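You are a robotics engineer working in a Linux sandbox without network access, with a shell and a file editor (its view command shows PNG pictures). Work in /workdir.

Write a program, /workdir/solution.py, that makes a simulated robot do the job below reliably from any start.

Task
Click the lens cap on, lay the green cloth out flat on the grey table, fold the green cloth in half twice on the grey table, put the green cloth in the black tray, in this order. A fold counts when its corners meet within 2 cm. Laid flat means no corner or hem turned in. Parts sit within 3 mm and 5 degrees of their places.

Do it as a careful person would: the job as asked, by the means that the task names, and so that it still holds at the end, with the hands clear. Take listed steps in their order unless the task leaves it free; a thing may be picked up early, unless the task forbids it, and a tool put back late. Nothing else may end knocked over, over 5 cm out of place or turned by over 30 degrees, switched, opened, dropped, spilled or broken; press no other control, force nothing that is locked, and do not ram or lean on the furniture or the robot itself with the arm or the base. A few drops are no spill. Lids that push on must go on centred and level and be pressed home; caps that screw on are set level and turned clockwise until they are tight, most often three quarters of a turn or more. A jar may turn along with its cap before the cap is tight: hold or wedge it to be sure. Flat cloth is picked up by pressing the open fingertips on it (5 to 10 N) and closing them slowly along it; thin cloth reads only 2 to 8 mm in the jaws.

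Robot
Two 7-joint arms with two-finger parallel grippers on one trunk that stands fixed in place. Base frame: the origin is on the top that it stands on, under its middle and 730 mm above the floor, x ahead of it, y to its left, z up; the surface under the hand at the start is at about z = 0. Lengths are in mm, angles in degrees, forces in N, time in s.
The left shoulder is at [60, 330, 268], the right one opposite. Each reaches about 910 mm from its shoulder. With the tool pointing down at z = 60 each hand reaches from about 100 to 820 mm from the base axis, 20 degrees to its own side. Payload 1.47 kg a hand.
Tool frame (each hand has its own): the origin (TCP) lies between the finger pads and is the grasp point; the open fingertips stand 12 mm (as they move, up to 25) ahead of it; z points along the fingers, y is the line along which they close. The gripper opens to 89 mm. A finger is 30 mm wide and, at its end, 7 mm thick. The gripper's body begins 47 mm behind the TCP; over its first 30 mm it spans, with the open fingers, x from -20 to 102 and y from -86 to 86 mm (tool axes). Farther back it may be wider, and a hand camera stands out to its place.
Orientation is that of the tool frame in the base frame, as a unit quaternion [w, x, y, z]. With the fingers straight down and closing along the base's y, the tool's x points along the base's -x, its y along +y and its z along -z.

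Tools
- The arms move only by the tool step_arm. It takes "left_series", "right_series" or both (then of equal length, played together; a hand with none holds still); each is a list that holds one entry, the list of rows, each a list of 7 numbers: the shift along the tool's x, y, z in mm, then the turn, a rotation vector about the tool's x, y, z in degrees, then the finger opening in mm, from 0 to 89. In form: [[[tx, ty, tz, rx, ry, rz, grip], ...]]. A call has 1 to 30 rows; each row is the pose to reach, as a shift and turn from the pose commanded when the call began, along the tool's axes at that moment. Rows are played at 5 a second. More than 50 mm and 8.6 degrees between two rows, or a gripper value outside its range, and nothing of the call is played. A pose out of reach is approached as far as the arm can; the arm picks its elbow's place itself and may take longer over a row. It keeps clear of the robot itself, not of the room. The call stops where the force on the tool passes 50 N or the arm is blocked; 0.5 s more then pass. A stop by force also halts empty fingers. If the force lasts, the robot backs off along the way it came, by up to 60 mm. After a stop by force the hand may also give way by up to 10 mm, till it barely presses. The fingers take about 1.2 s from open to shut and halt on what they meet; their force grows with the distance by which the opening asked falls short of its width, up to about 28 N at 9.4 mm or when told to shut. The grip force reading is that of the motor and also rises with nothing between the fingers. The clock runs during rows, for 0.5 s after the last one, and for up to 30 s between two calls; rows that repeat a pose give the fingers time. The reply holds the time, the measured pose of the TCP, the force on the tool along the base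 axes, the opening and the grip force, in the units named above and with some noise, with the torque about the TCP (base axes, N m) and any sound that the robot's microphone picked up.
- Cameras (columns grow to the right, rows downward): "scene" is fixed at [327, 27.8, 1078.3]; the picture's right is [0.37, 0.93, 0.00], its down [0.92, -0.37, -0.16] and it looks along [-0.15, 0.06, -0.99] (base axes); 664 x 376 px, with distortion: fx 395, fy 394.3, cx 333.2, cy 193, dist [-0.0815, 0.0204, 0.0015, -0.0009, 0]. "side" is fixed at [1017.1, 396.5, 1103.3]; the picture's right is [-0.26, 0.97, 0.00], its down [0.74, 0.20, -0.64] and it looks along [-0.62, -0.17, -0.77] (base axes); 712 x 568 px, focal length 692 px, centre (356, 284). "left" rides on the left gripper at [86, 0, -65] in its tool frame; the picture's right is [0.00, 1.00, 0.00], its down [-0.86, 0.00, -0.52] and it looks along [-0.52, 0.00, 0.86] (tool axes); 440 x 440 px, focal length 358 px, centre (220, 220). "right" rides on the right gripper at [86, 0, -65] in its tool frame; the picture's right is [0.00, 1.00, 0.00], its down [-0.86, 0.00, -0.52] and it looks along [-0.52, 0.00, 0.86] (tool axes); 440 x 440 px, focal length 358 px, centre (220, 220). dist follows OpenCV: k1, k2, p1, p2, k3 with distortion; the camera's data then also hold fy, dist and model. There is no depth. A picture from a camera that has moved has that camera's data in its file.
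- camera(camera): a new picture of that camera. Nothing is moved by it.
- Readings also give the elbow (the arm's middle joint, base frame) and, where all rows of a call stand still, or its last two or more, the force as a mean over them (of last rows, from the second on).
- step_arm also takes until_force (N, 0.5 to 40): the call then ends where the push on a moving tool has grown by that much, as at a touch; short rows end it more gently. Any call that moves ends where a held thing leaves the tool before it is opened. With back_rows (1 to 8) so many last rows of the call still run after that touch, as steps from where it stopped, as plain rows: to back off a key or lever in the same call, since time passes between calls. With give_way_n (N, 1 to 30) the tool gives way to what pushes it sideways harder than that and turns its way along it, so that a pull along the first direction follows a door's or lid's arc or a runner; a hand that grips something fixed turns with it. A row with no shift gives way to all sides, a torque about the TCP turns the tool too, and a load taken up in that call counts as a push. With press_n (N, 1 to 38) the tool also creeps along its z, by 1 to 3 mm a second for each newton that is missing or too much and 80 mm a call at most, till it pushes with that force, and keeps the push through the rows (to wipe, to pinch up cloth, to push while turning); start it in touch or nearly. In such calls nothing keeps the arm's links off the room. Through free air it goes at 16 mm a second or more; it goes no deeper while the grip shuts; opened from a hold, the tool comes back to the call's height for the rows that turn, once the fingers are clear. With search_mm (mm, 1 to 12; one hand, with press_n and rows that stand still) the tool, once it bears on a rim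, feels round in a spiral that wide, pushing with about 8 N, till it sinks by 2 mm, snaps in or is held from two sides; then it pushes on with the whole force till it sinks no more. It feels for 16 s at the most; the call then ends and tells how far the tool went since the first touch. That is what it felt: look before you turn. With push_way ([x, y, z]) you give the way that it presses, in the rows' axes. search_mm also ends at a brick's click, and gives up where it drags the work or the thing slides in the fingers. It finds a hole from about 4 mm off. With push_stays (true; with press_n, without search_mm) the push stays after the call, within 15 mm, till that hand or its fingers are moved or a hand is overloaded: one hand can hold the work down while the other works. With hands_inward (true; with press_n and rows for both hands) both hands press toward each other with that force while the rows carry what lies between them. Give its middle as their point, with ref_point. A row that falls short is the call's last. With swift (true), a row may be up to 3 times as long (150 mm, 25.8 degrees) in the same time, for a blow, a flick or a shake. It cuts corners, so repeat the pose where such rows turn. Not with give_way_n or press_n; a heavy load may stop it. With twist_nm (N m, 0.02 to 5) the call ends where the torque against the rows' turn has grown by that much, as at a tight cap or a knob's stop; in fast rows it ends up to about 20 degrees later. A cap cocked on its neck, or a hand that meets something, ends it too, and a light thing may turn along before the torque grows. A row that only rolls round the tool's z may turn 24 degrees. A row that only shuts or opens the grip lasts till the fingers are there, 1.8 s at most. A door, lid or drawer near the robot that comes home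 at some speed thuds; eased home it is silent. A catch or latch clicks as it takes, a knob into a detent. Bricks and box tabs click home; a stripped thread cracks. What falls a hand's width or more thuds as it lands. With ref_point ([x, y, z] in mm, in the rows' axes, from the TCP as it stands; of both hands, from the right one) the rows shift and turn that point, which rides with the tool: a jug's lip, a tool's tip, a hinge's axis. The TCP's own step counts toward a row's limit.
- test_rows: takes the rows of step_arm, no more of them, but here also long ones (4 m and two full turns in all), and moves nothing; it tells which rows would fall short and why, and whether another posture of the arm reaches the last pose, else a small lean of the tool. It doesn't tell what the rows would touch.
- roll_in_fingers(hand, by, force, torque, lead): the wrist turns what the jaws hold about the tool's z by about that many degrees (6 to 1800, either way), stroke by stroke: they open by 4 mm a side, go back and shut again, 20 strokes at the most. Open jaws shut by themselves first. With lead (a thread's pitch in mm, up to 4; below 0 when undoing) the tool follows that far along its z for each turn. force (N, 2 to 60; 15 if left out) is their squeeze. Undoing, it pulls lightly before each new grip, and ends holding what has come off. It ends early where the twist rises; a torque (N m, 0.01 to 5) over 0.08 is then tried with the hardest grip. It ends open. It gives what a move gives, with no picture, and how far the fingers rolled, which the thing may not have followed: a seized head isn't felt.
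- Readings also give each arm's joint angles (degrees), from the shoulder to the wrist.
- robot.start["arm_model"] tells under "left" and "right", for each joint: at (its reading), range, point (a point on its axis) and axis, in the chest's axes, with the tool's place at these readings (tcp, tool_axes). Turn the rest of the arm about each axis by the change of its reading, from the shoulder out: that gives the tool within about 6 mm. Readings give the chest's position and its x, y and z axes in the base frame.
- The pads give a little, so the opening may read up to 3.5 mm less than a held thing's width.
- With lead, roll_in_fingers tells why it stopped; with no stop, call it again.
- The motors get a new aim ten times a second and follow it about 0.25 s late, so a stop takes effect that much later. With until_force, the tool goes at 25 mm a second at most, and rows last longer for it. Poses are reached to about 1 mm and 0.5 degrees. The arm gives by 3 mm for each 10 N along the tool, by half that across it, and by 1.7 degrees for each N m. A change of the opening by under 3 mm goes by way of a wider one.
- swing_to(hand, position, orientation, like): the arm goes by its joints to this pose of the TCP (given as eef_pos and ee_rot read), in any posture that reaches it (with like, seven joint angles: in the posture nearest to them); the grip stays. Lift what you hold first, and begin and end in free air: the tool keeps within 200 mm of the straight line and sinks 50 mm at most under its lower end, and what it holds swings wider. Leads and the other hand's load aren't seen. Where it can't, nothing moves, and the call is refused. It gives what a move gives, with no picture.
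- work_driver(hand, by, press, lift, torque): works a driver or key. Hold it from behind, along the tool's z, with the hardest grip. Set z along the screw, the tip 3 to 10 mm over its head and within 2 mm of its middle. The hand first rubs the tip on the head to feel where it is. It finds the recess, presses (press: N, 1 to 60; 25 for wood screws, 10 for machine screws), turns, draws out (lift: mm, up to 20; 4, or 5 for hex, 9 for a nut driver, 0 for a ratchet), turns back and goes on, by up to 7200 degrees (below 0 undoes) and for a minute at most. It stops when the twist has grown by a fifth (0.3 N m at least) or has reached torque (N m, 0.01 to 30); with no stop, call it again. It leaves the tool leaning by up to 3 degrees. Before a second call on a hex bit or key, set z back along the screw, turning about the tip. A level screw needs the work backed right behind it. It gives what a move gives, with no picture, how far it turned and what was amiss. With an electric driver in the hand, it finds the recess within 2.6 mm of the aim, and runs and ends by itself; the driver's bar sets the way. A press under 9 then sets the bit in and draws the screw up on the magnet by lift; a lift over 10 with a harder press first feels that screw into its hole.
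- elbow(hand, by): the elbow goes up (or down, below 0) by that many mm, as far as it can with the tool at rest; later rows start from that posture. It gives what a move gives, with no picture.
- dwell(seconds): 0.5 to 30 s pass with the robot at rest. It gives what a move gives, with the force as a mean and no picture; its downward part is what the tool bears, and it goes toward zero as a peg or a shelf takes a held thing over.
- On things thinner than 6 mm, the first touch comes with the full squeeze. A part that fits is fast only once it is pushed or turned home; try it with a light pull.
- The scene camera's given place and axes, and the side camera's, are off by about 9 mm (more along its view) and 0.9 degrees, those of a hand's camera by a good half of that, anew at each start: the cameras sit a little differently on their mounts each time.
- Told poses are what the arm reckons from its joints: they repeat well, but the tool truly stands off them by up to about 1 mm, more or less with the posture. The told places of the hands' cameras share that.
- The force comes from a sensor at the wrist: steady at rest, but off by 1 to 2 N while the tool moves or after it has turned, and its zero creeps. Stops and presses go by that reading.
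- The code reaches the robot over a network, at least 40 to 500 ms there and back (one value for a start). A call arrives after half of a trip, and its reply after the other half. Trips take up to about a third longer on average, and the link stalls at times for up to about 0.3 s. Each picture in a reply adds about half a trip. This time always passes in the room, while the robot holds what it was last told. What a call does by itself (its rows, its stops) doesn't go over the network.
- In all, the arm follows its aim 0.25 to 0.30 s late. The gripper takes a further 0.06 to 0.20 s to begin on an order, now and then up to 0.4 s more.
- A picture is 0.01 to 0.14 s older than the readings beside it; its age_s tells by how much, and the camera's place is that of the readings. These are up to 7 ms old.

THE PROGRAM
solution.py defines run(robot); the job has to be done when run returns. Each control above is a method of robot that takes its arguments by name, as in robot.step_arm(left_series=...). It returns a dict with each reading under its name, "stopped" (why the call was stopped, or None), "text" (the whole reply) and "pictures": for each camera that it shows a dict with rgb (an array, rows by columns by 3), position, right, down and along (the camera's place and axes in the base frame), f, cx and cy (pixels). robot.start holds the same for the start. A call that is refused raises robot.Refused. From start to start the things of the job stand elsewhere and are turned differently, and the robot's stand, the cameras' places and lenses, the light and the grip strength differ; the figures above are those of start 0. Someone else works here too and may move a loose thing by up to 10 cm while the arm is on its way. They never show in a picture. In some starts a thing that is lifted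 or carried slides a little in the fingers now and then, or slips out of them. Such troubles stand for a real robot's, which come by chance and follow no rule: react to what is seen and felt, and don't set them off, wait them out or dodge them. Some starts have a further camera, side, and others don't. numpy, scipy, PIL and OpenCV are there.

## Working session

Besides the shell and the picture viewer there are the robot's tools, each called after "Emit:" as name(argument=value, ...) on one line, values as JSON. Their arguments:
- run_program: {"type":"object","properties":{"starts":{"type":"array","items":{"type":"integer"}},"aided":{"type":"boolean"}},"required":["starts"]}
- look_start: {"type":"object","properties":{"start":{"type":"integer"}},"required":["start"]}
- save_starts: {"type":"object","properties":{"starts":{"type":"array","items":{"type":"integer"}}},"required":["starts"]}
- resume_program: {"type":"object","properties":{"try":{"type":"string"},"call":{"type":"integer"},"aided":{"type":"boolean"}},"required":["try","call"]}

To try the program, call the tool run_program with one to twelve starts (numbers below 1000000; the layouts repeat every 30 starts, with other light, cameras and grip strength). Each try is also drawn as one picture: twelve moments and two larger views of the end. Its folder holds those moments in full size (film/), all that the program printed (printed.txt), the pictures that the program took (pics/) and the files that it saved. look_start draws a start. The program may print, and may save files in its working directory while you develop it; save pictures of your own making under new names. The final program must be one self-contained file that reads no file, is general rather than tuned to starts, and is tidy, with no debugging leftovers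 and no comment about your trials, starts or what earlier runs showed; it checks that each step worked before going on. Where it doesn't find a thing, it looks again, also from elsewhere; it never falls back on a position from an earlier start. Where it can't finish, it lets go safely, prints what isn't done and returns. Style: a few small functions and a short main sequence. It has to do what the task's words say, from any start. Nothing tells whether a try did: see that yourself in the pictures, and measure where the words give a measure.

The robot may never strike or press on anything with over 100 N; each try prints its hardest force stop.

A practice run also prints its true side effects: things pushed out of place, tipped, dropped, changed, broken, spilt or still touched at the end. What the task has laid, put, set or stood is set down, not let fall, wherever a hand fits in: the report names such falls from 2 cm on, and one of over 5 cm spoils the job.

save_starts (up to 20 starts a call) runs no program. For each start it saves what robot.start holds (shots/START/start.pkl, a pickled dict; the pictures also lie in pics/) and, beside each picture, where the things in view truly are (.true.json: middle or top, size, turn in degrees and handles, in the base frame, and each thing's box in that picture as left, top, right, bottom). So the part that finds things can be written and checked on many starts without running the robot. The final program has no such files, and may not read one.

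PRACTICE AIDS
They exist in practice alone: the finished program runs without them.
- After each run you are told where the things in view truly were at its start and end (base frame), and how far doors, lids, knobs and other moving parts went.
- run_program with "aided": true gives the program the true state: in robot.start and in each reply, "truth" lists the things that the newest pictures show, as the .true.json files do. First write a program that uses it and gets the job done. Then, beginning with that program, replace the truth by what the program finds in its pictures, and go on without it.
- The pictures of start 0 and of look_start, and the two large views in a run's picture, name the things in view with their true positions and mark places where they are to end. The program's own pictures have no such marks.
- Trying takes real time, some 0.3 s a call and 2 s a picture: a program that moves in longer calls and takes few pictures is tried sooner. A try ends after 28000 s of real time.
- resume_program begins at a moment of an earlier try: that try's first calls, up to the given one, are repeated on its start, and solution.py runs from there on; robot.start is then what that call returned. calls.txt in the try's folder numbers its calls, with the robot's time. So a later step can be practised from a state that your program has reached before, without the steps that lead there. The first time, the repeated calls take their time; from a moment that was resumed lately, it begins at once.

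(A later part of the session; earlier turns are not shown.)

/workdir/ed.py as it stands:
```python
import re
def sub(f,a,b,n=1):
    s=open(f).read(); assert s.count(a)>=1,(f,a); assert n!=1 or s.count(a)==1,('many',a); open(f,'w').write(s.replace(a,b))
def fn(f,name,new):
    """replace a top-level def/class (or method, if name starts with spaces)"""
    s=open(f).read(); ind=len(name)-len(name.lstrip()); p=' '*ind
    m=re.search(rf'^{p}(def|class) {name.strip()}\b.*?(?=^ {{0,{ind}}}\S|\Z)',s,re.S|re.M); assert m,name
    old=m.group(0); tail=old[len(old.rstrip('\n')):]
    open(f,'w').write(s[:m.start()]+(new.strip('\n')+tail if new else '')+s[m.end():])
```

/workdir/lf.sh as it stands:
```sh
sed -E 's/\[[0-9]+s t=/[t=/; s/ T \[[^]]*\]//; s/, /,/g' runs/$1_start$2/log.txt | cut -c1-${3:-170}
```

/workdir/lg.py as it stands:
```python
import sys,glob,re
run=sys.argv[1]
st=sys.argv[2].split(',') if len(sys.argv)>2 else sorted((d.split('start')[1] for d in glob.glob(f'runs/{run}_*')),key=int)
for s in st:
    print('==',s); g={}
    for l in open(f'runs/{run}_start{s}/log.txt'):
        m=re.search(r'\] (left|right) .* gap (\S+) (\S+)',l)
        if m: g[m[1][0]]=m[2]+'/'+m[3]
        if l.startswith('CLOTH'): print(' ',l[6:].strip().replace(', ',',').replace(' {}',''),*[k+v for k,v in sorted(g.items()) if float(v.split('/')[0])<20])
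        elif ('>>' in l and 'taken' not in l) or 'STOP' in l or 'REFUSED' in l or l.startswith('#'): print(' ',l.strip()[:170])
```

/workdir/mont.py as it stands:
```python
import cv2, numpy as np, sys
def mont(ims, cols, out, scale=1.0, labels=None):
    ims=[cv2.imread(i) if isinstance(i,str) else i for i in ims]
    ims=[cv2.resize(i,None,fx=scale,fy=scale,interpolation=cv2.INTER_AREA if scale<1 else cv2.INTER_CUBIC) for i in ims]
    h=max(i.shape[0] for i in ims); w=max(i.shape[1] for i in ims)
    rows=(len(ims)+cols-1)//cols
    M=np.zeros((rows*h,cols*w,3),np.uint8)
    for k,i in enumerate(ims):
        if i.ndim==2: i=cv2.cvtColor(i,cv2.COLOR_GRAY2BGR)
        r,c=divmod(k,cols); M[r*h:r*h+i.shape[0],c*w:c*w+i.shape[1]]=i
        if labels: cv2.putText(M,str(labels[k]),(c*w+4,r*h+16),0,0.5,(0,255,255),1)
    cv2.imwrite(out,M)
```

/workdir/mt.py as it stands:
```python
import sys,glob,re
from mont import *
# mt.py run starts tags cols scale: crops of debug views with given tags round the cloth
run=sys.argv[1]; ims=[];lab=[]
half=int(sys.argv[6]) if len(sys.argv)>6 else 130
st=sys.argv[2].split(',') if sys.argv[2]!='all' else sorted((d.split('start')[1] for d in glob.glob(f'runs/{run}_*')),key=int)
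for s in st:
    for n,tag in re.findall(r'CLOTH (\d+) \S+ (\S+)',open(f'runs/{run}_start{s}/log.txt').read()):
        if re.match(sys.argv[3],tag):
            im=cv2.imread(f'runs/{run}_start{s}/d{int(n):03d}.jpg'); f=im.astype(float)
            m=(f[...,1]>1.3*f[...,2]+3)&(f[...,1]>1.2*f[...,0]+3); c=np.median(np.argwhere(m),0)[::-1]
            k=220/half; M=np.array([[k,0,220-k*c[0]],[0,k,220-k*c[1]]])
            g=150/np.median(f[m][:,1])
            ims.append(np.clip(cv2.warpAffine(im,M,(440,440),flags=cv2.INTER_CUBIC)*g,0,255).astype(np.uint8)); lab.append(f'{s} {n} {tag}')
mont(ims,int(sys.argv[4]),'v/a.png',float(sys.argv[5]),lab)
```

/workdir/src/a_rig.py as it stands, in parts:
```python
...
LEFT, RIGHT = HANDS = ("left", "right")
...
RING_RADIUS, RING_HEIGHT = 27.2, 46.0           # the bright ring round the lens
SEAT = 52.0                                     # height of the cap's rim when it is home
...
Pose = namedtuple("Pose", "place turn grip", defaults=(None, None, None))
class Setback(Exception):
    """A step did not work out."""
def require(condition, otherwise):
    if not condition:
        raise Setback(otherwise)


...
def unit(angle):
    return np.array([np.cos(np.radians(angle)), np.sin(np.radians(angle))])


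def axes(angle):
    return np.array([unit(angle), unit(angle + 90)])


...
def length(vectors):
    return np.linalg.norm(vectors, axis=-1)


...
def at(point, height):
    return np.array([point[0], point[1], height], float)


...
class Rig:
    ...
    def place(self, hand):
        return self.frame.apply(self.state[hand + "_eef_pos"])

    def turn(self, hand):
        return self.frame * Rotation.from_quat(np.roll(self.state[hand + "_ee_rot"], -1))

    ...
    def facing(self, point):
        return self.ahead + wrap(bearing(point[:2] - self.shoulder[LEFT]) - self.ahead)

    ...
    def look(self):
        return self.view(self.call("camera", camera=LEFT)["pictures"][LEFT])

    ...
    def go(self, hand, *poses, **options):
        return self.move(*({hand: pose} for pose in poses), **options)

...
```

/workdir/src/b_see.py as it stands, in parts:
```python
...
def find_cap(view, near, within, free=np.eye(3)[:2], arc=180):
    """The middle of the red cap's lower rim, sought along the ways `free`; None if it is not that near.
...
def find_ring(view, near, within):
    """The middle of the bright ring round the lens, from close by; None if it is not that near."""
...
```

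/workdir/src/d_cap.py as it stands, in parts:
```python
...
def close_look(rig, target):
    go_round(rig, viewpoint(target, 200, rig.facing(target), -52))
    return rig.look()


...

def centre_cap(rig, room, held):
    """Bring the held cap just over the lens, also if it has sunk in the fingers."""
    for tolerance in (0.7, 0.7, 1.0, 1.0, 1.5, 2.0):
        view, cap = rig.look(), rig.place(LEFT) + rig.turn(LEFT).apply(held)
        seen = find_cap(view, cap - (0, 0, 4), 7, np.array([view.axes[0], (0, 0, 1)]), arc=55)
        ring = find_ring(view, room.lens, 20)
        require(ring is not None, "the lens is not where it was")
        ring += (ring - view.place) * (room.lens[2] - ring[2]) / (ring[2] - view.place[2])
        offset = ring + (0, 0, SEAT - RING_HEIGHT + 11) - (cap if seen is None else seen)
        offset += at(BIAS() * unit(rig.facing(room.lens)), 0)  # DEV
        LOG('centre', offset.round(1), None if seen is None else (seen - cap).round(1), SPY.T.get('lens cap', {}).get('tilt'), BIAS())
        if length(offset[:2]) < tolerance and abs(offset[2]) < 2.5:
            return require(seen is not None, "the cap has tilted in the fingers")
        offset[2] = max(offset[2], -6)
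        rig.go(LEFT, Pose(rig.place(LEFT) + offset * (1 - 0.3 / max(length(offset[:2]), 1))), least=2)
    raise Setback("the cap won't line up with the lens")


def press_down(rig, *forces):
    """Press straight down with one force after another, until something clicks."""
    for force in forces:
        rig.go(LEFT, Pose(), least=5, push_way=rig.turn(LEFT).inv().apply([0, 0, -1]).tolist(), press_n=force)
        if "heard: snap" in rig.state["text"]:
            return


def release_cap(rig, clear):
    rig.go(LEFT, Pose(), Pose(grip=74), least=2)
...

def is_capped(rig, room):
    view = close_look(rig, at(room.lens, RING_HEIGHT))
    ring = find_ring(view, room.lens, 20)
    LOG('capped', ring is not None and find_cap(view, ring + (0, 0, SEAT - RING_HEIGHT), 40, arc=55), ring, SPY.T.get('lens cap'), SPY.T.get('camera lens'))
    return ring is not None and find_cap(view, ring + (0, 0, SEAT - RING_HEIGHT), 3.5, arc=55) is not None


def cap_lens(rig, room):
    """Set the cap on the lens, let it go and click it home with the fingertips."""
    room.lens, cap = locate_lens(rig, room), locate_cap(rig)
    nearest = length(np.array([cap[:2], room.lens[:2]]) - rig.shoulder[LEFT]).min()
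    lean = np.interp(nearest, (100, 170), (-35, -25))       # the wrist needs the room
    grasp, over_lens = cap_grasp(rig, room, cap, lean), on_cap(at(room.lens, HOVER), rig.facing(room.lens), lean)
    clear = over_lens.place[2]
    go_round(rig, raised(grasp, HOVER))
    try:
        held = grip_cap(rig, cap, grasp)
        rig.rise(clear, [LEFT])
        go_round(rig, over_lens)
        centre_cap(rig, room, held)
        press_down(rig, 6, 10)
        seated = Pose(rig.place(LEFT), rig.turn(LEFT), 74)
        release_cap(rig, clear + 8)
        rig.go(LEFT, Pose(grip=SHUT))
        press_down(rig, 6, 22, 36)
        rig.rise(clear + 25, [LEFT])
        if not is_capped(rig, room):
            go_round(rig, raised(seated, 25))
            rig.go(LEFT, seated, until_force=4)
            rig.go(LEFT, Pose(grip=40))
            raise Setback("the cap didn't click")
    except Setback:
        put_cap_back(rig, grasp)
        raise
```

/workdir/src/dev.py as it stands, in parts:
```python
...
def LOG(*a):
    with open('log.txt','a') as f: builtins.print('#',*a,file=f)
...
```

View /workdir/v/a.png

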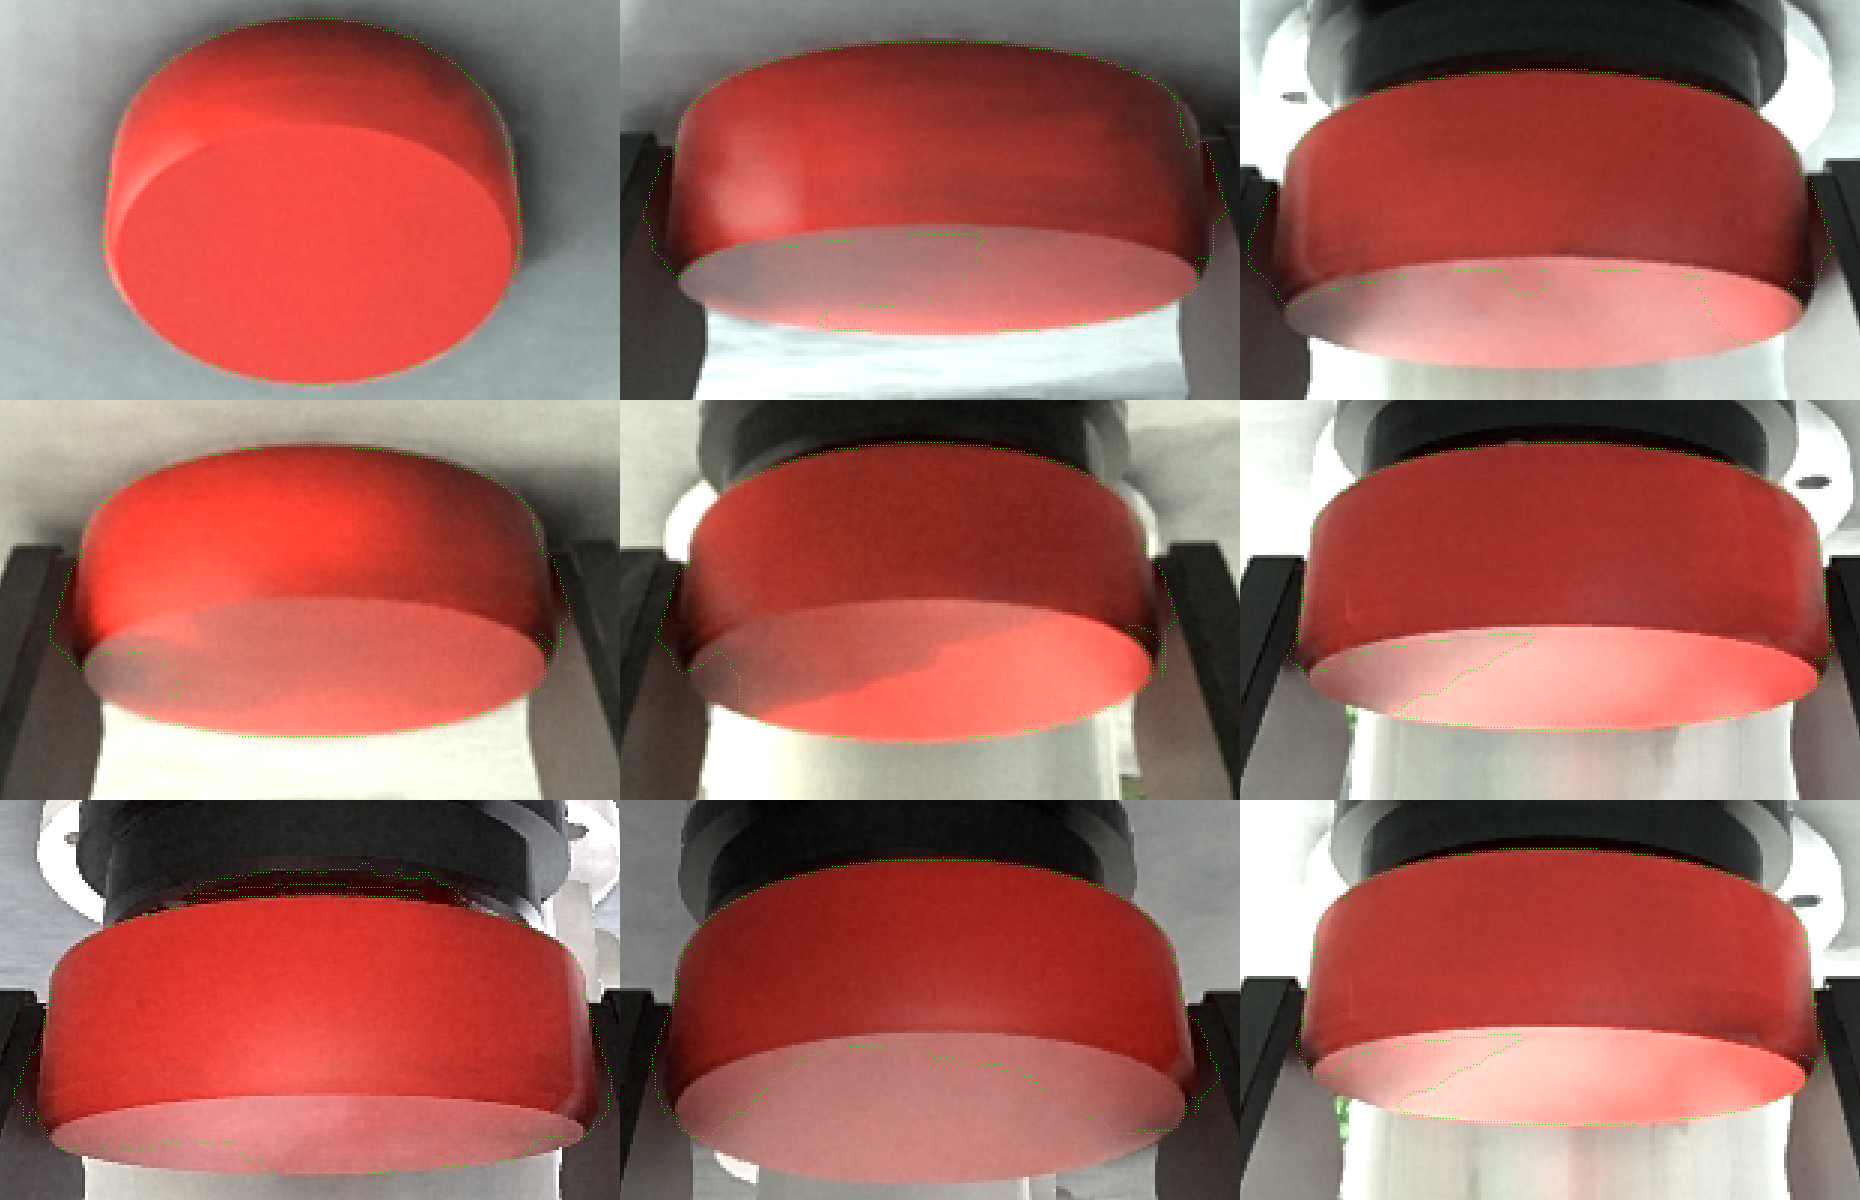

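```bash
cd /workdir && python3 - <<'E'
from ed import *
fn('src/d_cap.py','centre_cap','''
def centre_cap(rig, room, held):
    """Bring the held cap just over the lens, also if it has sunk in the fingers."""
    level = False
    for tolerance in (0.7, 0.7, 0.7, 1.0, 1.0, 1.5, 2.0):
        view, cap = rig.look(), rig.place(LEFT) + rig.turn(LEFT).apply(held)
        seen = find_cap(view, cap - (0, 0, 4), 7, np.array([view.axes[0], (0, 0, 1)]), arc=55)
        if seen is not None:
            level, cap, held = True, seen, rig.turn(LEFT).inv().apply(seen - rig.place(LEFT))
        ring = find_ring(view, room.lens, 20)
        require(ring is not None, "the lens is not where it was")
        ring += (ring - view.place) * (room.lens[2] - ring[2]) / (ring[2] - view.place[2])
        offset = ring + at(-unit(rig.facing(ring)), SEAT - RING_HEIGHT + 11) - cap
        LOG('centre', offset.round(1), seen is not None, held.round(1), SPY.T.get('lens cap', {}).get('tilt'))
        if length(offset[:2]) < tolerance and abs(offset[2]) < 2.5:
            return require(level, "the cap has tilted in the fingers")
        offset[2] = max(offset[2], -6)
        rig.go(LEFT, Pose(rig.place(LEFT) + offset * (1 - 0.3 / max(length(offset[:2]), 1))), least=2)
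    raise Setback("the cap won't line up with the lens")
''')
fn('src/d_cap.py','press_down','''
def press_down(rig, *forces):
    """Press straight down with one force after another, until something clicks; tells whether it did."""
    for force in forces:
        rig.go(LEFT, Pose(), least=5, push_way=rig.turn(LEFT).inv().apply([0, 0, -1]).tolist(), press_n=force)
        if "heard: snap" in rig.state["text"]:
            return True
    return False
''')
fn('src/d_cap.py','is_capped','''
def is_capped(rig, room, within):
    view = close_look(rig, at(room.lens, RING_HEIGHT))
    ring = find_ring(view, room.lens, 20)
    LOG('capped', within, SPY.T.get('lens cap'), SPY.T.get('camera lens'))
    return ring is not None and find_cap(view, ring + (0, 0, SEAT - RING_HEIGHT), within, np.eye(3)) is not None
''')
sub('src/d_cap.py','        press_down(rig, 6, 10)\n','        clicked = press_down(rig, 6, 10)\n')
sub('src/d_cap.py','        press_down(rig, 6, 22, 36)\n','        clicked |= press_down(rig, 6, 22, 36)\n')
sub('src/d_cap.py','if not is_capped(rig, room):','if not is_capped(rig, room, 8 if clicked else 2.5):')
E
python3 lg.py 024 4,5,6,1 | grep -vE "# (lens|centre|tray \[|mount|table|capped)|in reach|snap" | cut -c1-190 | awk '/flat/{p=1} /==/{p=0;print} p'
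```

```text
== 4
  117 t=214 flat sp 1.01 | ([[298,-27,1],[604,-38,13],[598,-349,-9],[284,-336,1]],0.98,13.0)
  # edge [-13.4   5.1] 1.5
  126 t=232 fold-edge sp 0.99 | ([[302,-36,1],[605,-40,14],[610,-349,-12],[297,-344,-6]],0.98,14.0) [303,308,310,313,433,439]
  # edge [-1.1  3.9] -0.4
  # gaps 4.5 1.5
  138 t=258 fold1 sp 0.51 | ([[312,-36,1],[618,-58,11],[605,-45,21],[298,-49,3]],0.51,21.0) [19,21,294,307,308,320]
  # rect [156, 157, 316, 321] 17 14
  # CHECK FAILS the first fold is not even
  # edge [-122.6  232.6] 90.1
  147 t=278 fold-edge sp 0.51 | ([[337,-334,1],[361,-30,11],[349,-42,20],[352,-348,0]],0.51,21.0) [19,21,293,305,307,318]
  # edge [-1.7  2.8] 0.4
  # gaps 3.2 3.5
  159 t=303 fold2 sp 0.27 | ([[347,-46,17],[371,-21,9],[349,-34,9],[363,-24,10]],0.26,22.0) [9,15,17,26,28,36]
  # rect [155, 159, 164, 166] 17 13
  # CHECK FAILS the second fold is not even
  # edge [-56.5 246.4] 93.6
  164  >> stopped in row 3 (left hand): the held thing left the tool; the commanded pose is now the measured one
  166 t=317 fold-edge sp 0.27 | ([[342,-350,10],[316,-326,8],[331,-351,6],[320,-334,8]],0.26,21.0) [9,12,20,27,29,35]
  # edge [-0.9 -1.2] 1.7
  # gaps 4.0 2.0
  183 t=348 tray sp 0.27 | ([[240,-190,13],[240,-240,6],[86,-300,11],[76,-285,9]],0.25,49.0) [18,50,165,170,189,190]
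  # rect [155, 162, 164, 167] 11 10
== 5
  200 t=411 flat sp 1.00 | ([[308,-298,1],[624,-303,1],[626,5,15],[324,4,20]],0.99,20.0)
  # edge [-14.7  47. ] 1.6
  209 t=429 fold-edge sp 0.99 | ([[322,-346,-9],[638,-344,-3],[631,-37,15],[330,-46,19]],0.97,19.0) [301,301,308,316,429,438]
  # edge [-0.7  5.6] 0.1
  218 t=446 fold-edge sp 0.95 | ([[322,-342,-21],[638,-346,-8],[631,-42,15],[330,-52,19]],0.94,19.0) [293,301,305,316,427,432]
  # edge [-0.7 11.3] -0.0
  227 t=464 fold-edge sp 0.90 | ([[324,-334,-32],[639,-344,-23],[630,-52,15],[330,-62,19]],0.91,19.0) [277,295,300,315,419,420]
  # edge [-0.4 15.6] -0.1
  236 t=481 fold-edge sp 0.85 | ([[325,-322,-43],[637,-337,-41],[631,-66,15],[330,-76,19]],0.86,19.0) [254,277,301,312,403,407]
  # Gave up, as the cloth won't come to the table's edge. Not done: spread the cloth, fold it and put it in the tray; slide the tray back.
== 6
  166 t=299 flat sp 1.02 | ([[605,-327,10],[617,-13,2],[307,-1,6],[296,-318,1]],0.99,10.0)
  # edge [-8.3 23.8] 2.1
  175 t=315 fold-edge sp 1.02 | ([[612,-346,8],[617,-30,3],[304,-28,7],[305,-346,0]],1.0,8.0) [307,313,316,318,443,444]
  # edge [-0.7  1.3] 0.5
  # gaps 1.7 1.7
  182  >> stopped in row 3 (left hand): the arm was blocked (arm near the other arm); the commanded pose is now the measured one
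  187 t=341 fold1 sp 0.52 | ([[617,-52,3],[619,-35,1],[305,-30,7],[305,-48,5]],0.51,15.0) [17,18,312,313,314,314]
  # rect [158, 160, 314, 318] 2 5
  # edge [-120.3  237.3] 90.9
  196 t=361 fold-edge sp 0.53 | ([[360,-37,3],[342,-35,1],[340,-349,-1],[359,-348,-2]],0.51,15.0) [18,19,311,313,313,314]
  # edge [-0.4  0.5] 0.6
  # gaps 3.6 2.3
  208 t=385 fold2 sp 0.27 | ([[368,-40,3],[351,-38,1],[341,-47,1],[360,-42,6]],0.27,26.0) [9,11,13,17,20,28]
  # rect [157, 158, 166, 172] 8 6
  # CHECK FAILS the second fold is not even
  # edge [-58.7 232.4] 89.7
  213  >> stopped in row 3 (left hand): the held thing left the tool; the commanded pose is now the measured one
  215 t=398 fold-edge sp 0.28 | ([[323,-320,3],[320,-338,0],[329,-349,-2],[325,-330,6]],0.27,24.0) [11,11,14,18,21,30]
  # edge [-5.7 -3.2] 5.8
  222 t=409 fold-edge sp 0.28 | ([[325,-323,3],[322,-341,-1],[332,-351,-3],[327,-332,6]],0.28,24.0) [10,12,14,19,22,29]
  # edge [-2.1 -1.9] 2.5
  # gaps 5.2 3.6
  239 t=441 tray sp 0.28 | ([[78,-286,8],[76,-312,5],[86,-308,7],[79,-293,12]],0.27,30.0) [8,11,17,20,23,26]
  # rect [158, 164, 166, 168] 7 6
  # CHECK FAILS the cloth doesn't lie neatly in the tray
== 1
  121 t=245 flat sp 1.02 | ([[305,22,9],[274,-288,1],[583,-325,1],[613,-9,1]],0.99,10.0)
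  # edge [-25.2  40.7] 5.1
  130 t=262 fold-edge sp 1.01 | ([[304,-28,10],[302,-332,-10],[608,-351,-9],[615,-35,1]],0.99,10.0) [305,307,311,316,432,444]
  # edge [-0.9  5.5] 0.8
  # gaps 3.6 2.1
  142 t=292 fold1 sp 0.52 | ([[315,-42,7],[316,-54,11],[610,-35,29],[627,-47,1]],0.51,29.0) [13,35,295,296,311,312]
  # rect [151, 167, 319, 320] 11 9
  # CHECK FAILS the first fold is not even
  # edge [-112.9  230.5] 87.2
  151 t=313 fold-edge sp 0.53 | ([[341,-334,6],[353,-333,11],[349,-40,27],[363,-24,1]],0.52,27.0) [13,34,293,295,309,311]
  # edge [-0.   3.4] 0.2
  # gaps 2.5 2.9
  163 t=338 fold2 sp 0.27 | ([[346,-43,15],[357,-36,9],[340,-35,15],[365,-23,1]],0.27,34.0) [10,14,17,18,31,31]
  # rect [150, 162, 167, 170] 9 8
  # CHECK FAILS the second fold is not even
  # edge [-58.6 242.3] 87.0
  170 t=353 fold-edge sp 0.28 | ([[332,-338,7],[322,-324,4],[320,-342,2],[311,-313,1]],0.28,33.0) [14,16,17,18,30,33]
  # edge [-5.8 -0.1] 6.3
  177 t=365 fold-edge sp 0.28 | ([[333,-342,6],[324,-328,3],[320,-346,0],[311,-317,1]],0.27,33.0) [15,17,17,19,30,34]
  # edge [-4.  -1.4] 4.7
  184 t=375 fold-edge sp 0.28 | ([[335,-345,6],[325,-332,3],[322,-349,0],[312,-320,1]],0.28,33.0) [15,17,18,18,31,34]
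  # edge [-2.1 -2.2] 2.4
  # gaps 3.6 2.5
  201 t=410 tray sp 0.27 | ([[227,-170,35],[87,-282,9],[81,-301,16],[202,-183,5]],0.25,52.0) [21,41,152,169,181,197]
  # rect [158, 161, 162, 164] 11 7
```

```bash
cd /workdir && python3 mt.py 024 all "flat|fold1" 5 0.8 200
```

```text
(no output)
```

View /workdir/v/a.png

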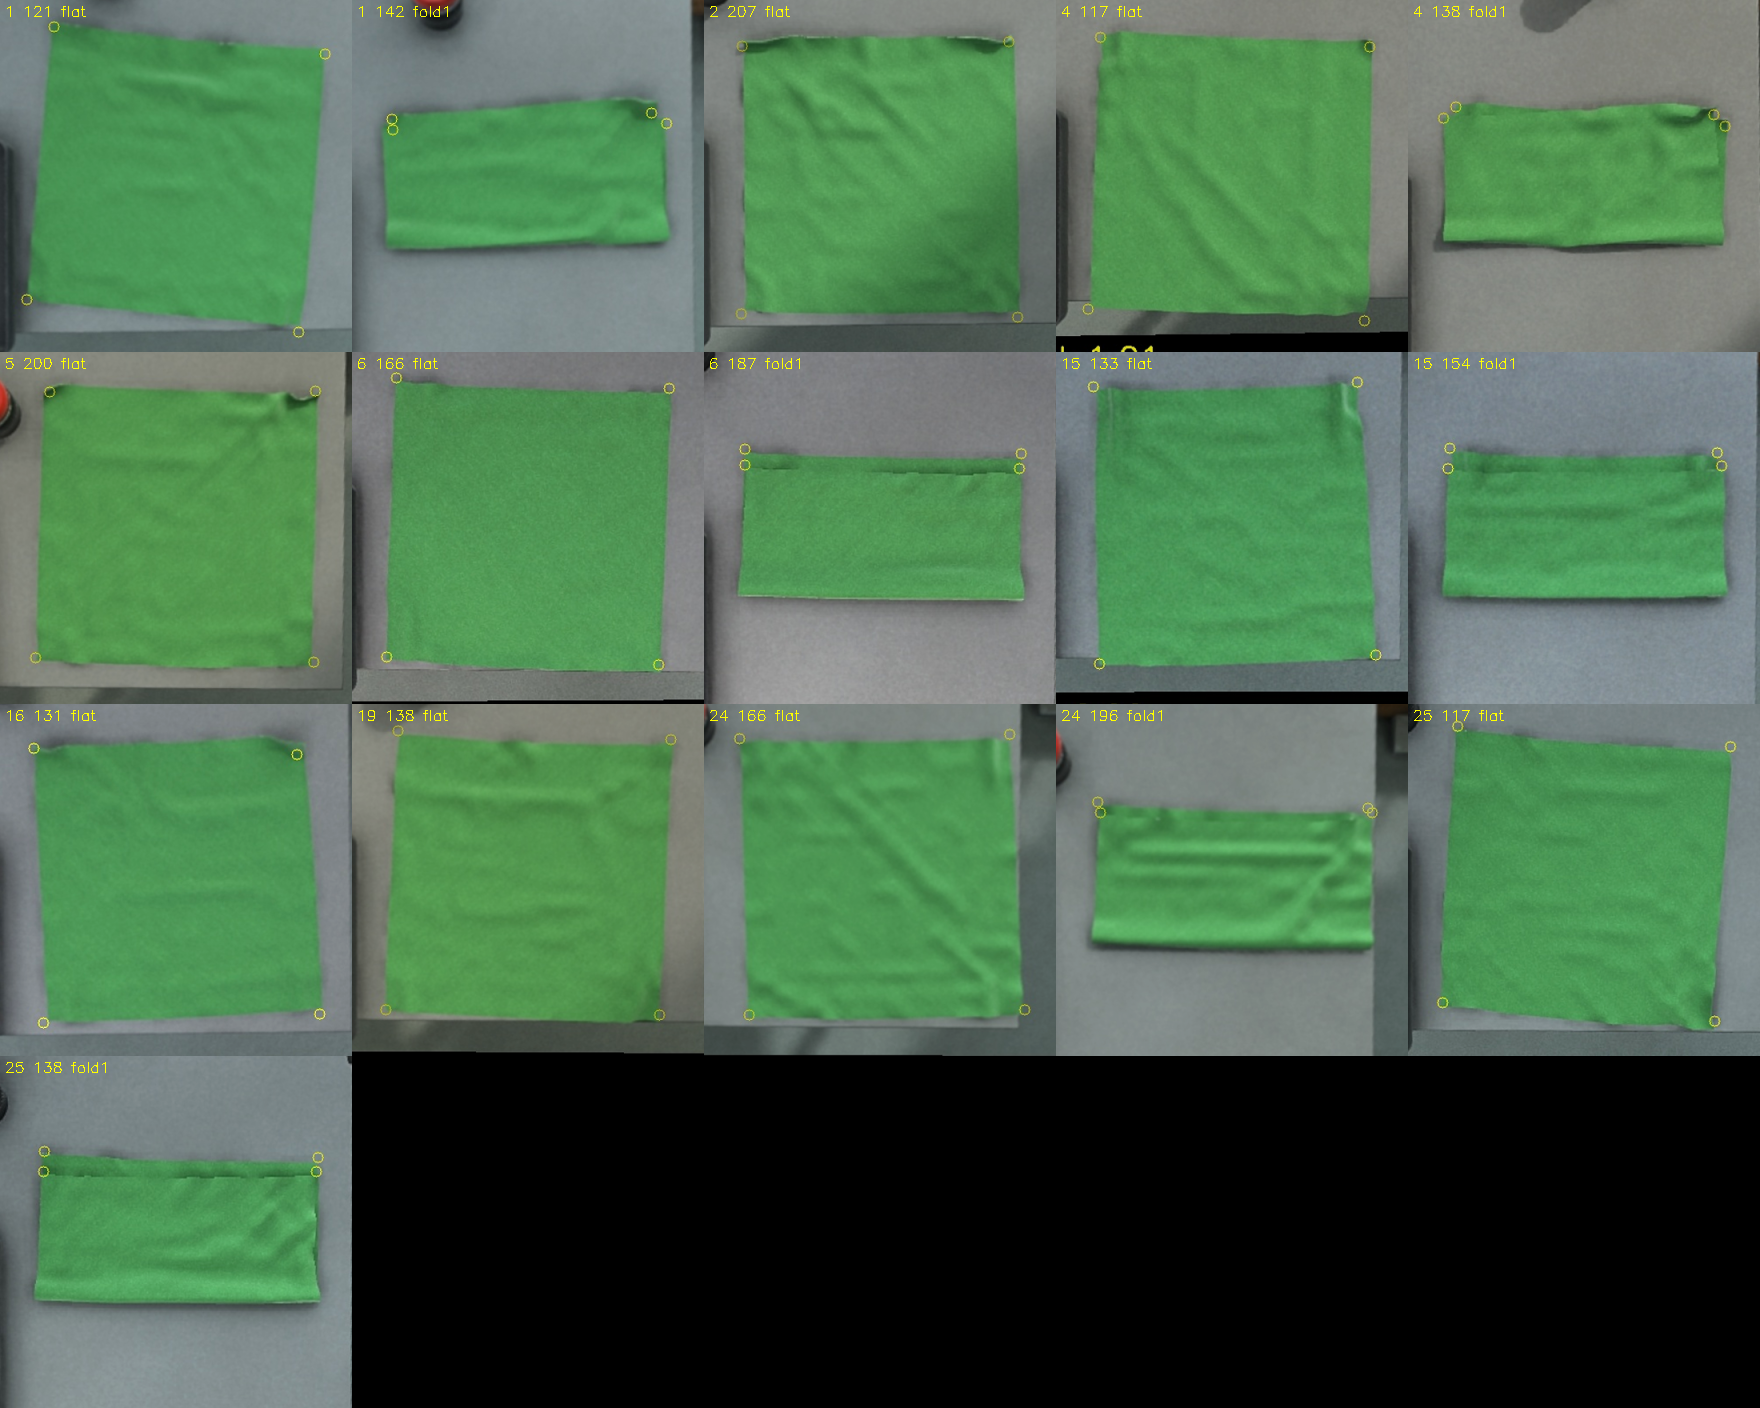

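```bash
cd /workdir && for s in 1 2 4 5 6 15 16 19 24 25; do echo == $s $(grep CLOTH runs/024_start$s/log.txt | awk '{print $4}' | sed '/flat/q' | tr '\n' ' ') $(grep "# table" runs/024_start$s/log.txt); awk '/flat/{p=1} /fold1/{print; exit} p' runs/024_start$s/log.txt | grep -E "PEEK|CLOTH|gaps" | head -6 | sed 's/, /,/g' | cut -c1-130; done
```

```text
== 1 corner tips tips hem flat # table 44.5 -321 655
CLOTH 121 t=245 flat sp 1.02 | ([[305,22,9],[274,-288,1],[583,-325,1],[613,-9,1]],0.99,10.0) 
CLOTH 130 t=262 fold-edge sp 1.01 | ([[304,-28,10],[302,-332,-10],[608,-351,-9],[615,-35,1]],0.99,10.0) [305,307,311,316,432,444]
PEEK 134 clamped ([[315,-39,9],[310,-322,15],[601,-330,1],[627,-64,1]],0.91,26.0) max 409
# gaps 3.6 2.1
PEEK 136 down ([[315,-43,10],[315,-67,23],[614,-73,19],[627,-47,1]],0.47,42.0) max 313
CLOTH 142 t=292 fold1 sp 0.52 | ([[315,-42,7],[316,-54,11],[610,-35,29],[627,-47,1]],0.51,29.0) [13,35,295,296,311,312]
== 2 tips tips hem flat # table 44.5 -321 656
CLOTH 207 t=327 flat sp 1.00 | ([[297,-7,13],[296,-311,1],[610,-315,1],[600,-2,8]],1.0,14.0) 
CLOTH 216 t=343 fold-edge sp 0.99 | ([[305,-37,13],[298,-342,-2],[612,-349,-10],[611,-38,8]],0.97,14.0) [305,306,312,314,436,438]
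CLOTH 225 t=360 fold-edge sp 0.95 | ([[306,-43,13],[299,-347,-5],[612,-344,-23],[612,-45,8]],0.96,14.0) [301,305,306,314,431,435]
CLOTH 234 t=376 fold-edge sp 0.90 | ([[305,-56,13],[301,-344,-24],[614,-339,-35],[612,-54,8]],0.92,14.0) [288,290,307,313,422,426]
CLOTH 243 t=392 fold-edge sp 0.85 | ([[303,-72,13],[302,-333,-44],[612,-329,-51],[610,-71,8]],0.85,14.0) [265,267,307,310,407,408]
== 4 tips tips tips iron flat # table 44.5 -322 657
CLOTH 117 t=214 flat sp 1.01 | ([[298,-27,1],[604,-38,13],[598,-349,-9],[284,-336,1]],0.98,13.0) 
CLOTH 126 t=232 fold-edge sp 0.99 | ([[302,-36,1],[605,-40,14],[610,-349,-12],[297,-344,-6]],0.98,14.0) [303,308,310,313,433,439]
PEEK 130 clamped ([[312,-39,1],[617,-62,13],[607,-331,6],[305,-333,28]],0.93,28.0) max 415
# gaps 4.5 1.5
PEEK 132 down ([[312,-36,3],[617,-59,13],[604,-74,21],[305,-67,37]],0.49,37.0) max 313
CLOTH 138 t=258 fold1 sp 0.51 | ([[312,-36,1],[618,-58,11],[605,-45,21],[298,-49,3]],0.51,21.0) [19,21,294,307,308,320]
== 5 tips tips hem tips hem corner tips hem iron flat # table 45.5 -329 657
CLOTH 200 t=411 flat sp 1.00 | ([[308,-298,1],[624,-303,1],[626,5,15],[324,4,20]],0.99,20.0) 
CLOTH 209 t=429 fold-edge sp 0.99 | ([[322,-346,-9],[638,-344,-3],[631,-37,15],[330,-46,19]],0.97,19.0) [301,301,308,316,429,438]
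CLOTH 218 t=446 fold-edge sp 0.95 | ([[322,-342,-21],[638,-346,-8],[631,-42,15],[330,-52,19]],0.94,19.0) [293,301,305,316,427,432]
CLOTH 227 t=464 fold-edge sp 0.90 | ([[324,-334,-32],[639,-344,-23],[630,-52,15],[330,-62,19]],0.91,19.0) [277,295,300,315,419,420
CLOTH 236 t=481 fold-edge sp 0.85 | ([[325,-322,-43],[637,-337,-41],[631,-66,15],[330,-76,19]],0.86,19.0) [254,277,301,312,403,407
== 6 corner tips tips tips tips hem flat # table 45.5 -330 658
CLOTH 166 t=299 flat sp 1.02 | ([[605,-327,10],[617,-13,2],[307,-1,6],[296,-318,1]],0.99,10.0) 
CLOTH 175 t=315 fold-edge sp 1.02 | ([[612,-346,8],[617,-30,3],[304,-28,7],[305,-346,0]],1.0,8.0) [307,313,316,318,443,444]
PEEK 179 clamped ([[617,-332,23],[619,-36,4],[304,-33,7],[306,-336,26]],0.98,26.0) max 434
# gaps 1.7 1.7
PEEK 181 down ([[616,-70,28],[618,-34,3],[305,-30,6],[308,-66,34]],0.51,34.0) max 314
CLOTH 187 t=341 fold1 sp 0.52 | ([[617,-52,3],[619,-35,1],[305,-30,7],[305,-48,5]],0.51,15.0) [17,18,312,313,314,314]
== 15 tips tips tips tips tips flat # table 45.5 -329 658
CLOTH 133 t=257 flat sp 0.99 | ([[631,-327,7],[610,-17,1],[310,-22,1],[317,-337,2]],0.98,12.0) 
CLOTH 142 t=274 fold-edge sp 0.99 | ([[614,-349,-2],[612,-36,2],[309,-30,1],[301,-345,-1]],0.97,11.0) [303,313,313,315,438,441]
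PEEK 146 clamped ([[619,-333,28],[614,-42,1],[309,-32,1],[308,-332,28]],0.96,28.0) max 433
# gaps 1.5 1.5
PEEK 148 down ([[620,-63,38],[612,-30,1],[308,-29,1],[309,-69,36]],0.51,38.0) max 316
CLOTH 154 t=300 fold1 sp 0.52 | ([[619,-45,7],[614,-30,2],[310,-25,1],[308,-48,5]],0.53,15.0) [17,23,304,307,310,311]
== 16 tips tips tips hem flat # table 44.5 -323 658
CLOTH 131 t=254 flat sp 1.00 | ([[301,-1,9],[312,-313,1],[626,-303,1],[600,-8,27]],0.97,27.0) 
CLOTH 140 t=272 fold-edge sp 0.97 | ([[301,-33,9],[294,-345,-3],[605,-346,-20],[602,-60,27]],0.97,27.0) [290,303,311,312,421,437]
CLOTH 149 t=289 fold-edge sp 0.92 | ([[304,-41,9],[296,-347,-16],[610,-345,-28],[605,-67,27]],0.93,27.0) [283,303,307,314,419,433]
CLOTH 158 t=307 fold-edge sp 0.87 | ([[305,-57,9],[299,-330,-39],[608,-332,-47],[605,-85,27]],0.86,27.0) [258,277,302,309,398,413]
CLOTH 167 t=325 fold-edge sp 0.82 | ([[305,-72,9],[301,-325,-51],[605,-322,-62],[605,-100,27]],0.83,27.0) [239,260,302,304,386,397
== 19 tips corner tips tips hem flat # table 45.5 -329 658
CLOTH 138 t=278 flat sp 1.01 | ([[294,-320,1],[308,-3,1],[618,-13,8],[605,-326,9]],0.99,10.0) 
CLOTH 147 t=296 fold-edge sp 1.01 | ([[304,-345,-8],[302,-32,1],[614,-28,8],[614,-340,12]],1.0,12.0) [311,312,312,313,439,444]
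CLOTH 156 t=312 fold-edge sp 1.00 | ([[305,-346,-13],[303,-35,1],[616,-32,8],[615,-345,11]],0.99,11.0) [311,311,313,313,440,442]
CLOTH 165 t=329 fold-edge sp 0.96 | ([[305,-339,-23],[304,-40,1],[617,-37,8],[617,-351,-1]],0.97,8.0) [300,313,313,314,435,441]
CLOTH 174 t=348 fold-edge sp 0.90 | ([[305,-330,-38],[302,-53,1],[614,-48,8],[615,-348,-24]],0.92,8.0) [280,302,311,312,421,431]
== 24 corner tips tips tips tips tips iron comb flat # table 45.5 -328 656
CLOTH 166 t=309 flat sp 1.01 | ([[339,-5,4],[350,-319,2],[663,-313,1],[646,0,1]],0.98,9.0) 
CLOTH 175 t=327 fold-edge sp 1.00 | ([[343,-26,5],[339,-342,0],[651,-344,-8],[648,-34,1]],0.98,9.0) [305,310,312,316,436,443]
CLOTH 184 t=344 fold-edge sp 0.99 | ([[341,-31,5],[340,-346,-3],[653,-344,-11],[647,-36,1]],0.97,9.0) [306,308,313,315,436,442]
PEEK 188 clamped ([[341,-38,5],[347,-329,27],[648,-343,29],[648,-45,1]],0.95,29.0) max 433
# gaps 8.0 2.0
PEEK 190 down ([[342,-35,5],[345,-65,35],[655,-70,43],[648,-43,1]],0.5,43.0) max 317
== 25 corner tips hem iron flat # table 45.5 -332 657
CLOTH 117 t=240 flat sp 1.02 | ([[309,11,7],[292,-303,1],[601,-324,6],[619,-12,1]],0.98,10.0) 
CLOTH 126 t=258 fold-edge sp 1.02 | ([[303,-30,7],[307,-345,-3],[617,-346,7],[616,-33,1]],0.98,11.0) [310,313,313,315,439,445]
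PEEK 130 clamped ([[307,-33,7],[312,-334,28],[619,-334,29],[621,-42,1]],0.95,29.0) max 434
# gaps 2.1 2.1
PEEK 132 down ([[308,-28,7],[312,-66,35],[615,-68,32],[620,-37,1]],0.51,35.0) max 312
CLOTH 138 t=285 fold1 sp 0.53 | ([[308,-28,7],[307,-51,9],[617,-51,6],[619,-35,1]],0.51,15.0) [17,23,310,310,311,313]
```

```bash
cd /workdir && bash lf.sh 024 6 | awk '/^175 /{p=1} /^190 /{exit} p'; bash lf.sh 024 1 | awk '/^130 /{p=1} /^140 /{exit} p'
```

```text
175 cam left
CLOTH 175 t=315 fold-edge sp 1.02 | ([[612,-346,8],[617,-30,3],[304,-28,7],[305,-346,0]],1.0,8.0) [307,313,316,318,443,444]
# edge [-0.7  1.3] 0.5
176 [t=319.8] left [602.9,-342.9,56.7] F [0.0,0.6,-0.2] gap 76.0 0.0 q [28,58,-10,58,-16,81,68] E [368,-71,378] 
176 [t=319.8] right [313.5,-341.7,58.0] F [0.0,0.8,0.4] gap 75.6 0.0 q [11,28,19,113,22,50,-32] E [-31,-362,504] 
177 [t=321.0] left [601.7,-314.5,5.4] F [0.1,0.4,0.2] gap 76.0 0.1 q [27,56,-10,71,-17,71,70] E [367,-66,387] 
177 [t=321.0] right [314.2,-314.2,6.0] F [-0.2,0.6,0.3] gap 75.6 0.0 q [14,34,19,114,22,43,-32] E [-7,-366,484] 
178 [t=324.1] left [603.2,-334.5,27.7] F [1.1,1.1,2.5] gap 1.7 27.9 q [27,59,-10,62,-16,77,69] E [368,-71,375] 
178 [t=324.1] right [314.0,-336.2,26.9] F [0.1,0.6,0.1] gap 1.7 27.8 q [12,32,19,113,22,46,-32] E [-17,-368,492] 
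179 cam side
PEEK 179 clamped ([[617,-332,23],[619,-36,4],[304,-33,7],[306,-336,26]],0.98,26.0) max 434
# gaps 1.7 1.7
180 [t=329.6] left [602.2,-68.0,33.8] F [0.1,0.1,0.2] gap 1.7 27.7 q [-47,12,44,156,32,-9,9] E [377,158,546] 
180 [t=329.6] right [315.2,-65.6,34.8] F [0.2,0.1,0.3] gap 1.7 27.9 q [62,36,13,99,-28,57,47] E [11,-201,473] 
181 cam side
PEEK 181 down ([[616,-70,28],[618,-34,3],[305,-30,6],[308,-66,34]],0.51,34.0) max 314
182 [t=331.9] left [602.3,-62.6,34.2] F [0.4,-0.3,0.2] gap 14.7 0.0 q [-50,12,47,156,32,-9,9] E [377,162,547] 
182 [t=331.9] right [315.1,-60.2,34.5] F [0.0,0.1,0.3] gap 14.7 0.0 q [62,37,13,99,-28,58,47] E [13,-199,471] 
182  >> stopped in row 3 (left hand): the arm was blocked (arm near the other arm); the commanded pose is now the measured one
183 [t=334.3] left [601.6,-62.4,150.1] F [-0.0,-0.4,-0.1] gap 29.6 0.0 q [-48,-20,43,153,45,25,4] E [213,152,556] 
183 [t=334.3] right [314.2,-60.2,150.2] F [0.7,0.1,0.7] gap 29.6 0.2 q [85,27,-13,95,-10,68,33] E [-48,-171,507] 
184 [t=336.7] right [42.3,-509.4,299.9] F [0.3,0.4,0.0] gap 29.6 0.1 q [0,-29,0,132,0,77,0] E [-260,-207,549] {'hand': 'right'}
185 [t=339.2] left [434.2,-115.9,450.3] F [-0.4,0.2,-0.4] gap 29.6 0.1 q [36,-37,-15,117,-2,81,-22] E [269,329,532] {'hand': 'left'}
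186 [t=340.8] left [434.0,-116.0,450.4] F [0.1,-0.1,0.0] gap 88.8 0.0 q [36,-37,-15,117,-2,81,-22] E [269,328,532] 
187 cam left
CLOTH 187 t=341 fold1 sp 0.52 | ([[617,-52,3],[619,-35,1],[305,-30,7],[305,-48,5]],0.51,15.0) [17,18,312,313,314,314]
# rect [158,160,314,318] 2 5
# edge [-120.3  237.3] 90.9
188 [t=344.8] left [567.3,-116.2,134.5] F [0.0,0.1,-0.2] gap 31.5 0.1 q [32,-1,-31,135,-1,46,-43] E [310,159,562] 
188 [t=344.8] right [355.6,-114.2,134.2] F [0.0,0.1,0.1] gap 31.5 0.1 q [30,30,38,100,-21,58,120] E [-8,-293,502] 
189 [t=346.2] left [566.6,-115.8,36.3] F [0.0,0.0,0.1] gap 31.5 0.0 q [33,14,-31,139,14,30,-54] E [325,85,542] 
189 [t=346.2] right [357.7,-114.4,36.5] F [0.4,0.1,0.3] gap 31.5 0.0 q [33,39,33,102,-28,47,125] E [30,-294,467] 
130 cam left
CLOTH 130 t=262 fold-edge sp 1.01 | ([[304,-28,10],[302,-332,-10],[608,-351,-9],[615,-35,1]],0.99,10.0) [305,307,311,316,432,444]
# edge [-0.9  5.5] 0.8
131 [t=266.9] left [595.5,-340.8,56.1] F [0.1,0.1,0.5] gap 76.0 0.1 q [29,57,-11,62,-15,79,67] E [361,-69,386] 
131 [t=266.9] right [302.7,-334.4,56.2] F [-0.1,0.1,0.1] gap 75.6 0.0 q [12,26,19,116,23,49,-32] E [-37,-357,510] 
132 [t=268.3] left [595.5,-311.4,6.5] F [0.1,-0.0,1.0] gap 76.0 0.1 q [29,55,-12,74,-16,70,70] E [361,-65,395] 
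132 [t=268.3] right [301.8,-306.7,5.6] F [-0.4,-0.4,0.4] gap 75.6 0.1 q [14,32,20,118,24,40,-32] E [-13,-361,491] 
133 [t=272.2] left [591.3,-338.7,23.7] F [1.6,-15.2,-1.8] gap 3.6 13.5 q [29,57,-11,66,-15,74,68] E [361,-70,383] 
133 [t=272.2] right [302.9,-327.5,27.2] F [-0.1,-0.2,0.1] gap 2.1 27.7 q [12,29,19,117,23,44,-33] E [-24,-362,499] 
134 cam side
PEEK 134 clamped ([[315,-39,9],[310,-322,15],[601,-330,1],[627,-64,1]],0.91,26.0) max 409
# gaps 3.6 2.1
135 [t=279.1] left [604.1,-64.8,41.1] F [-1.4,0.1,0.2] gap 2.5 28.0 q [-34,9,36,153,54,-5,-9] E [358,145,550] 
135 [t=279.1] right [308.0,-62.5,35.2] F [1.1,0.3,0.5] gap 2.1 28.3 q [62,36,14,100,-28,58,48] E [10,-202,475] 
136 cam side
PEEK 136 down ([[315,-43,10],[315,-67,23],[614,-73,19],[627,-47,1]],0.47,42.0) max 313
137 [t=283.0] left [604.4,-40.4,86.2] F [-0.2,0.4,0.1] gap 30.4 0.0 q [-30,-5,26,157,45,7,-2] E [290,164,564] 
137 [t=283.0] right [309.1,-38.6,80.1] F [0.5,-0.1,0.1] gap 30.0 0.1 q [63,34,16,95,-26,65,48] E [0,-198,483] 
138 [t=284.3] left [604.0,-40.4,150.1] F [0.1,-0.0,0.4] gap 30.4 0.0 q [-34,-19,26,156,34,23,8] E [221,178,560] 
138 [t=284.3] right [309.0,-38.5,151.1] F [0.4,0.1,0.4] gap 30.0 0.1 q [63,28,17,92,-24,73,44] E [-20,-205,501] 
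139 [t=287.3] right [43.3,-509.4,299.9] F [0.5,0.1,0.1] gap 30.0 0.2 q [0,-29,0,132,0,77,0] E [-259,-208,550] {'hand': 'right'}
```

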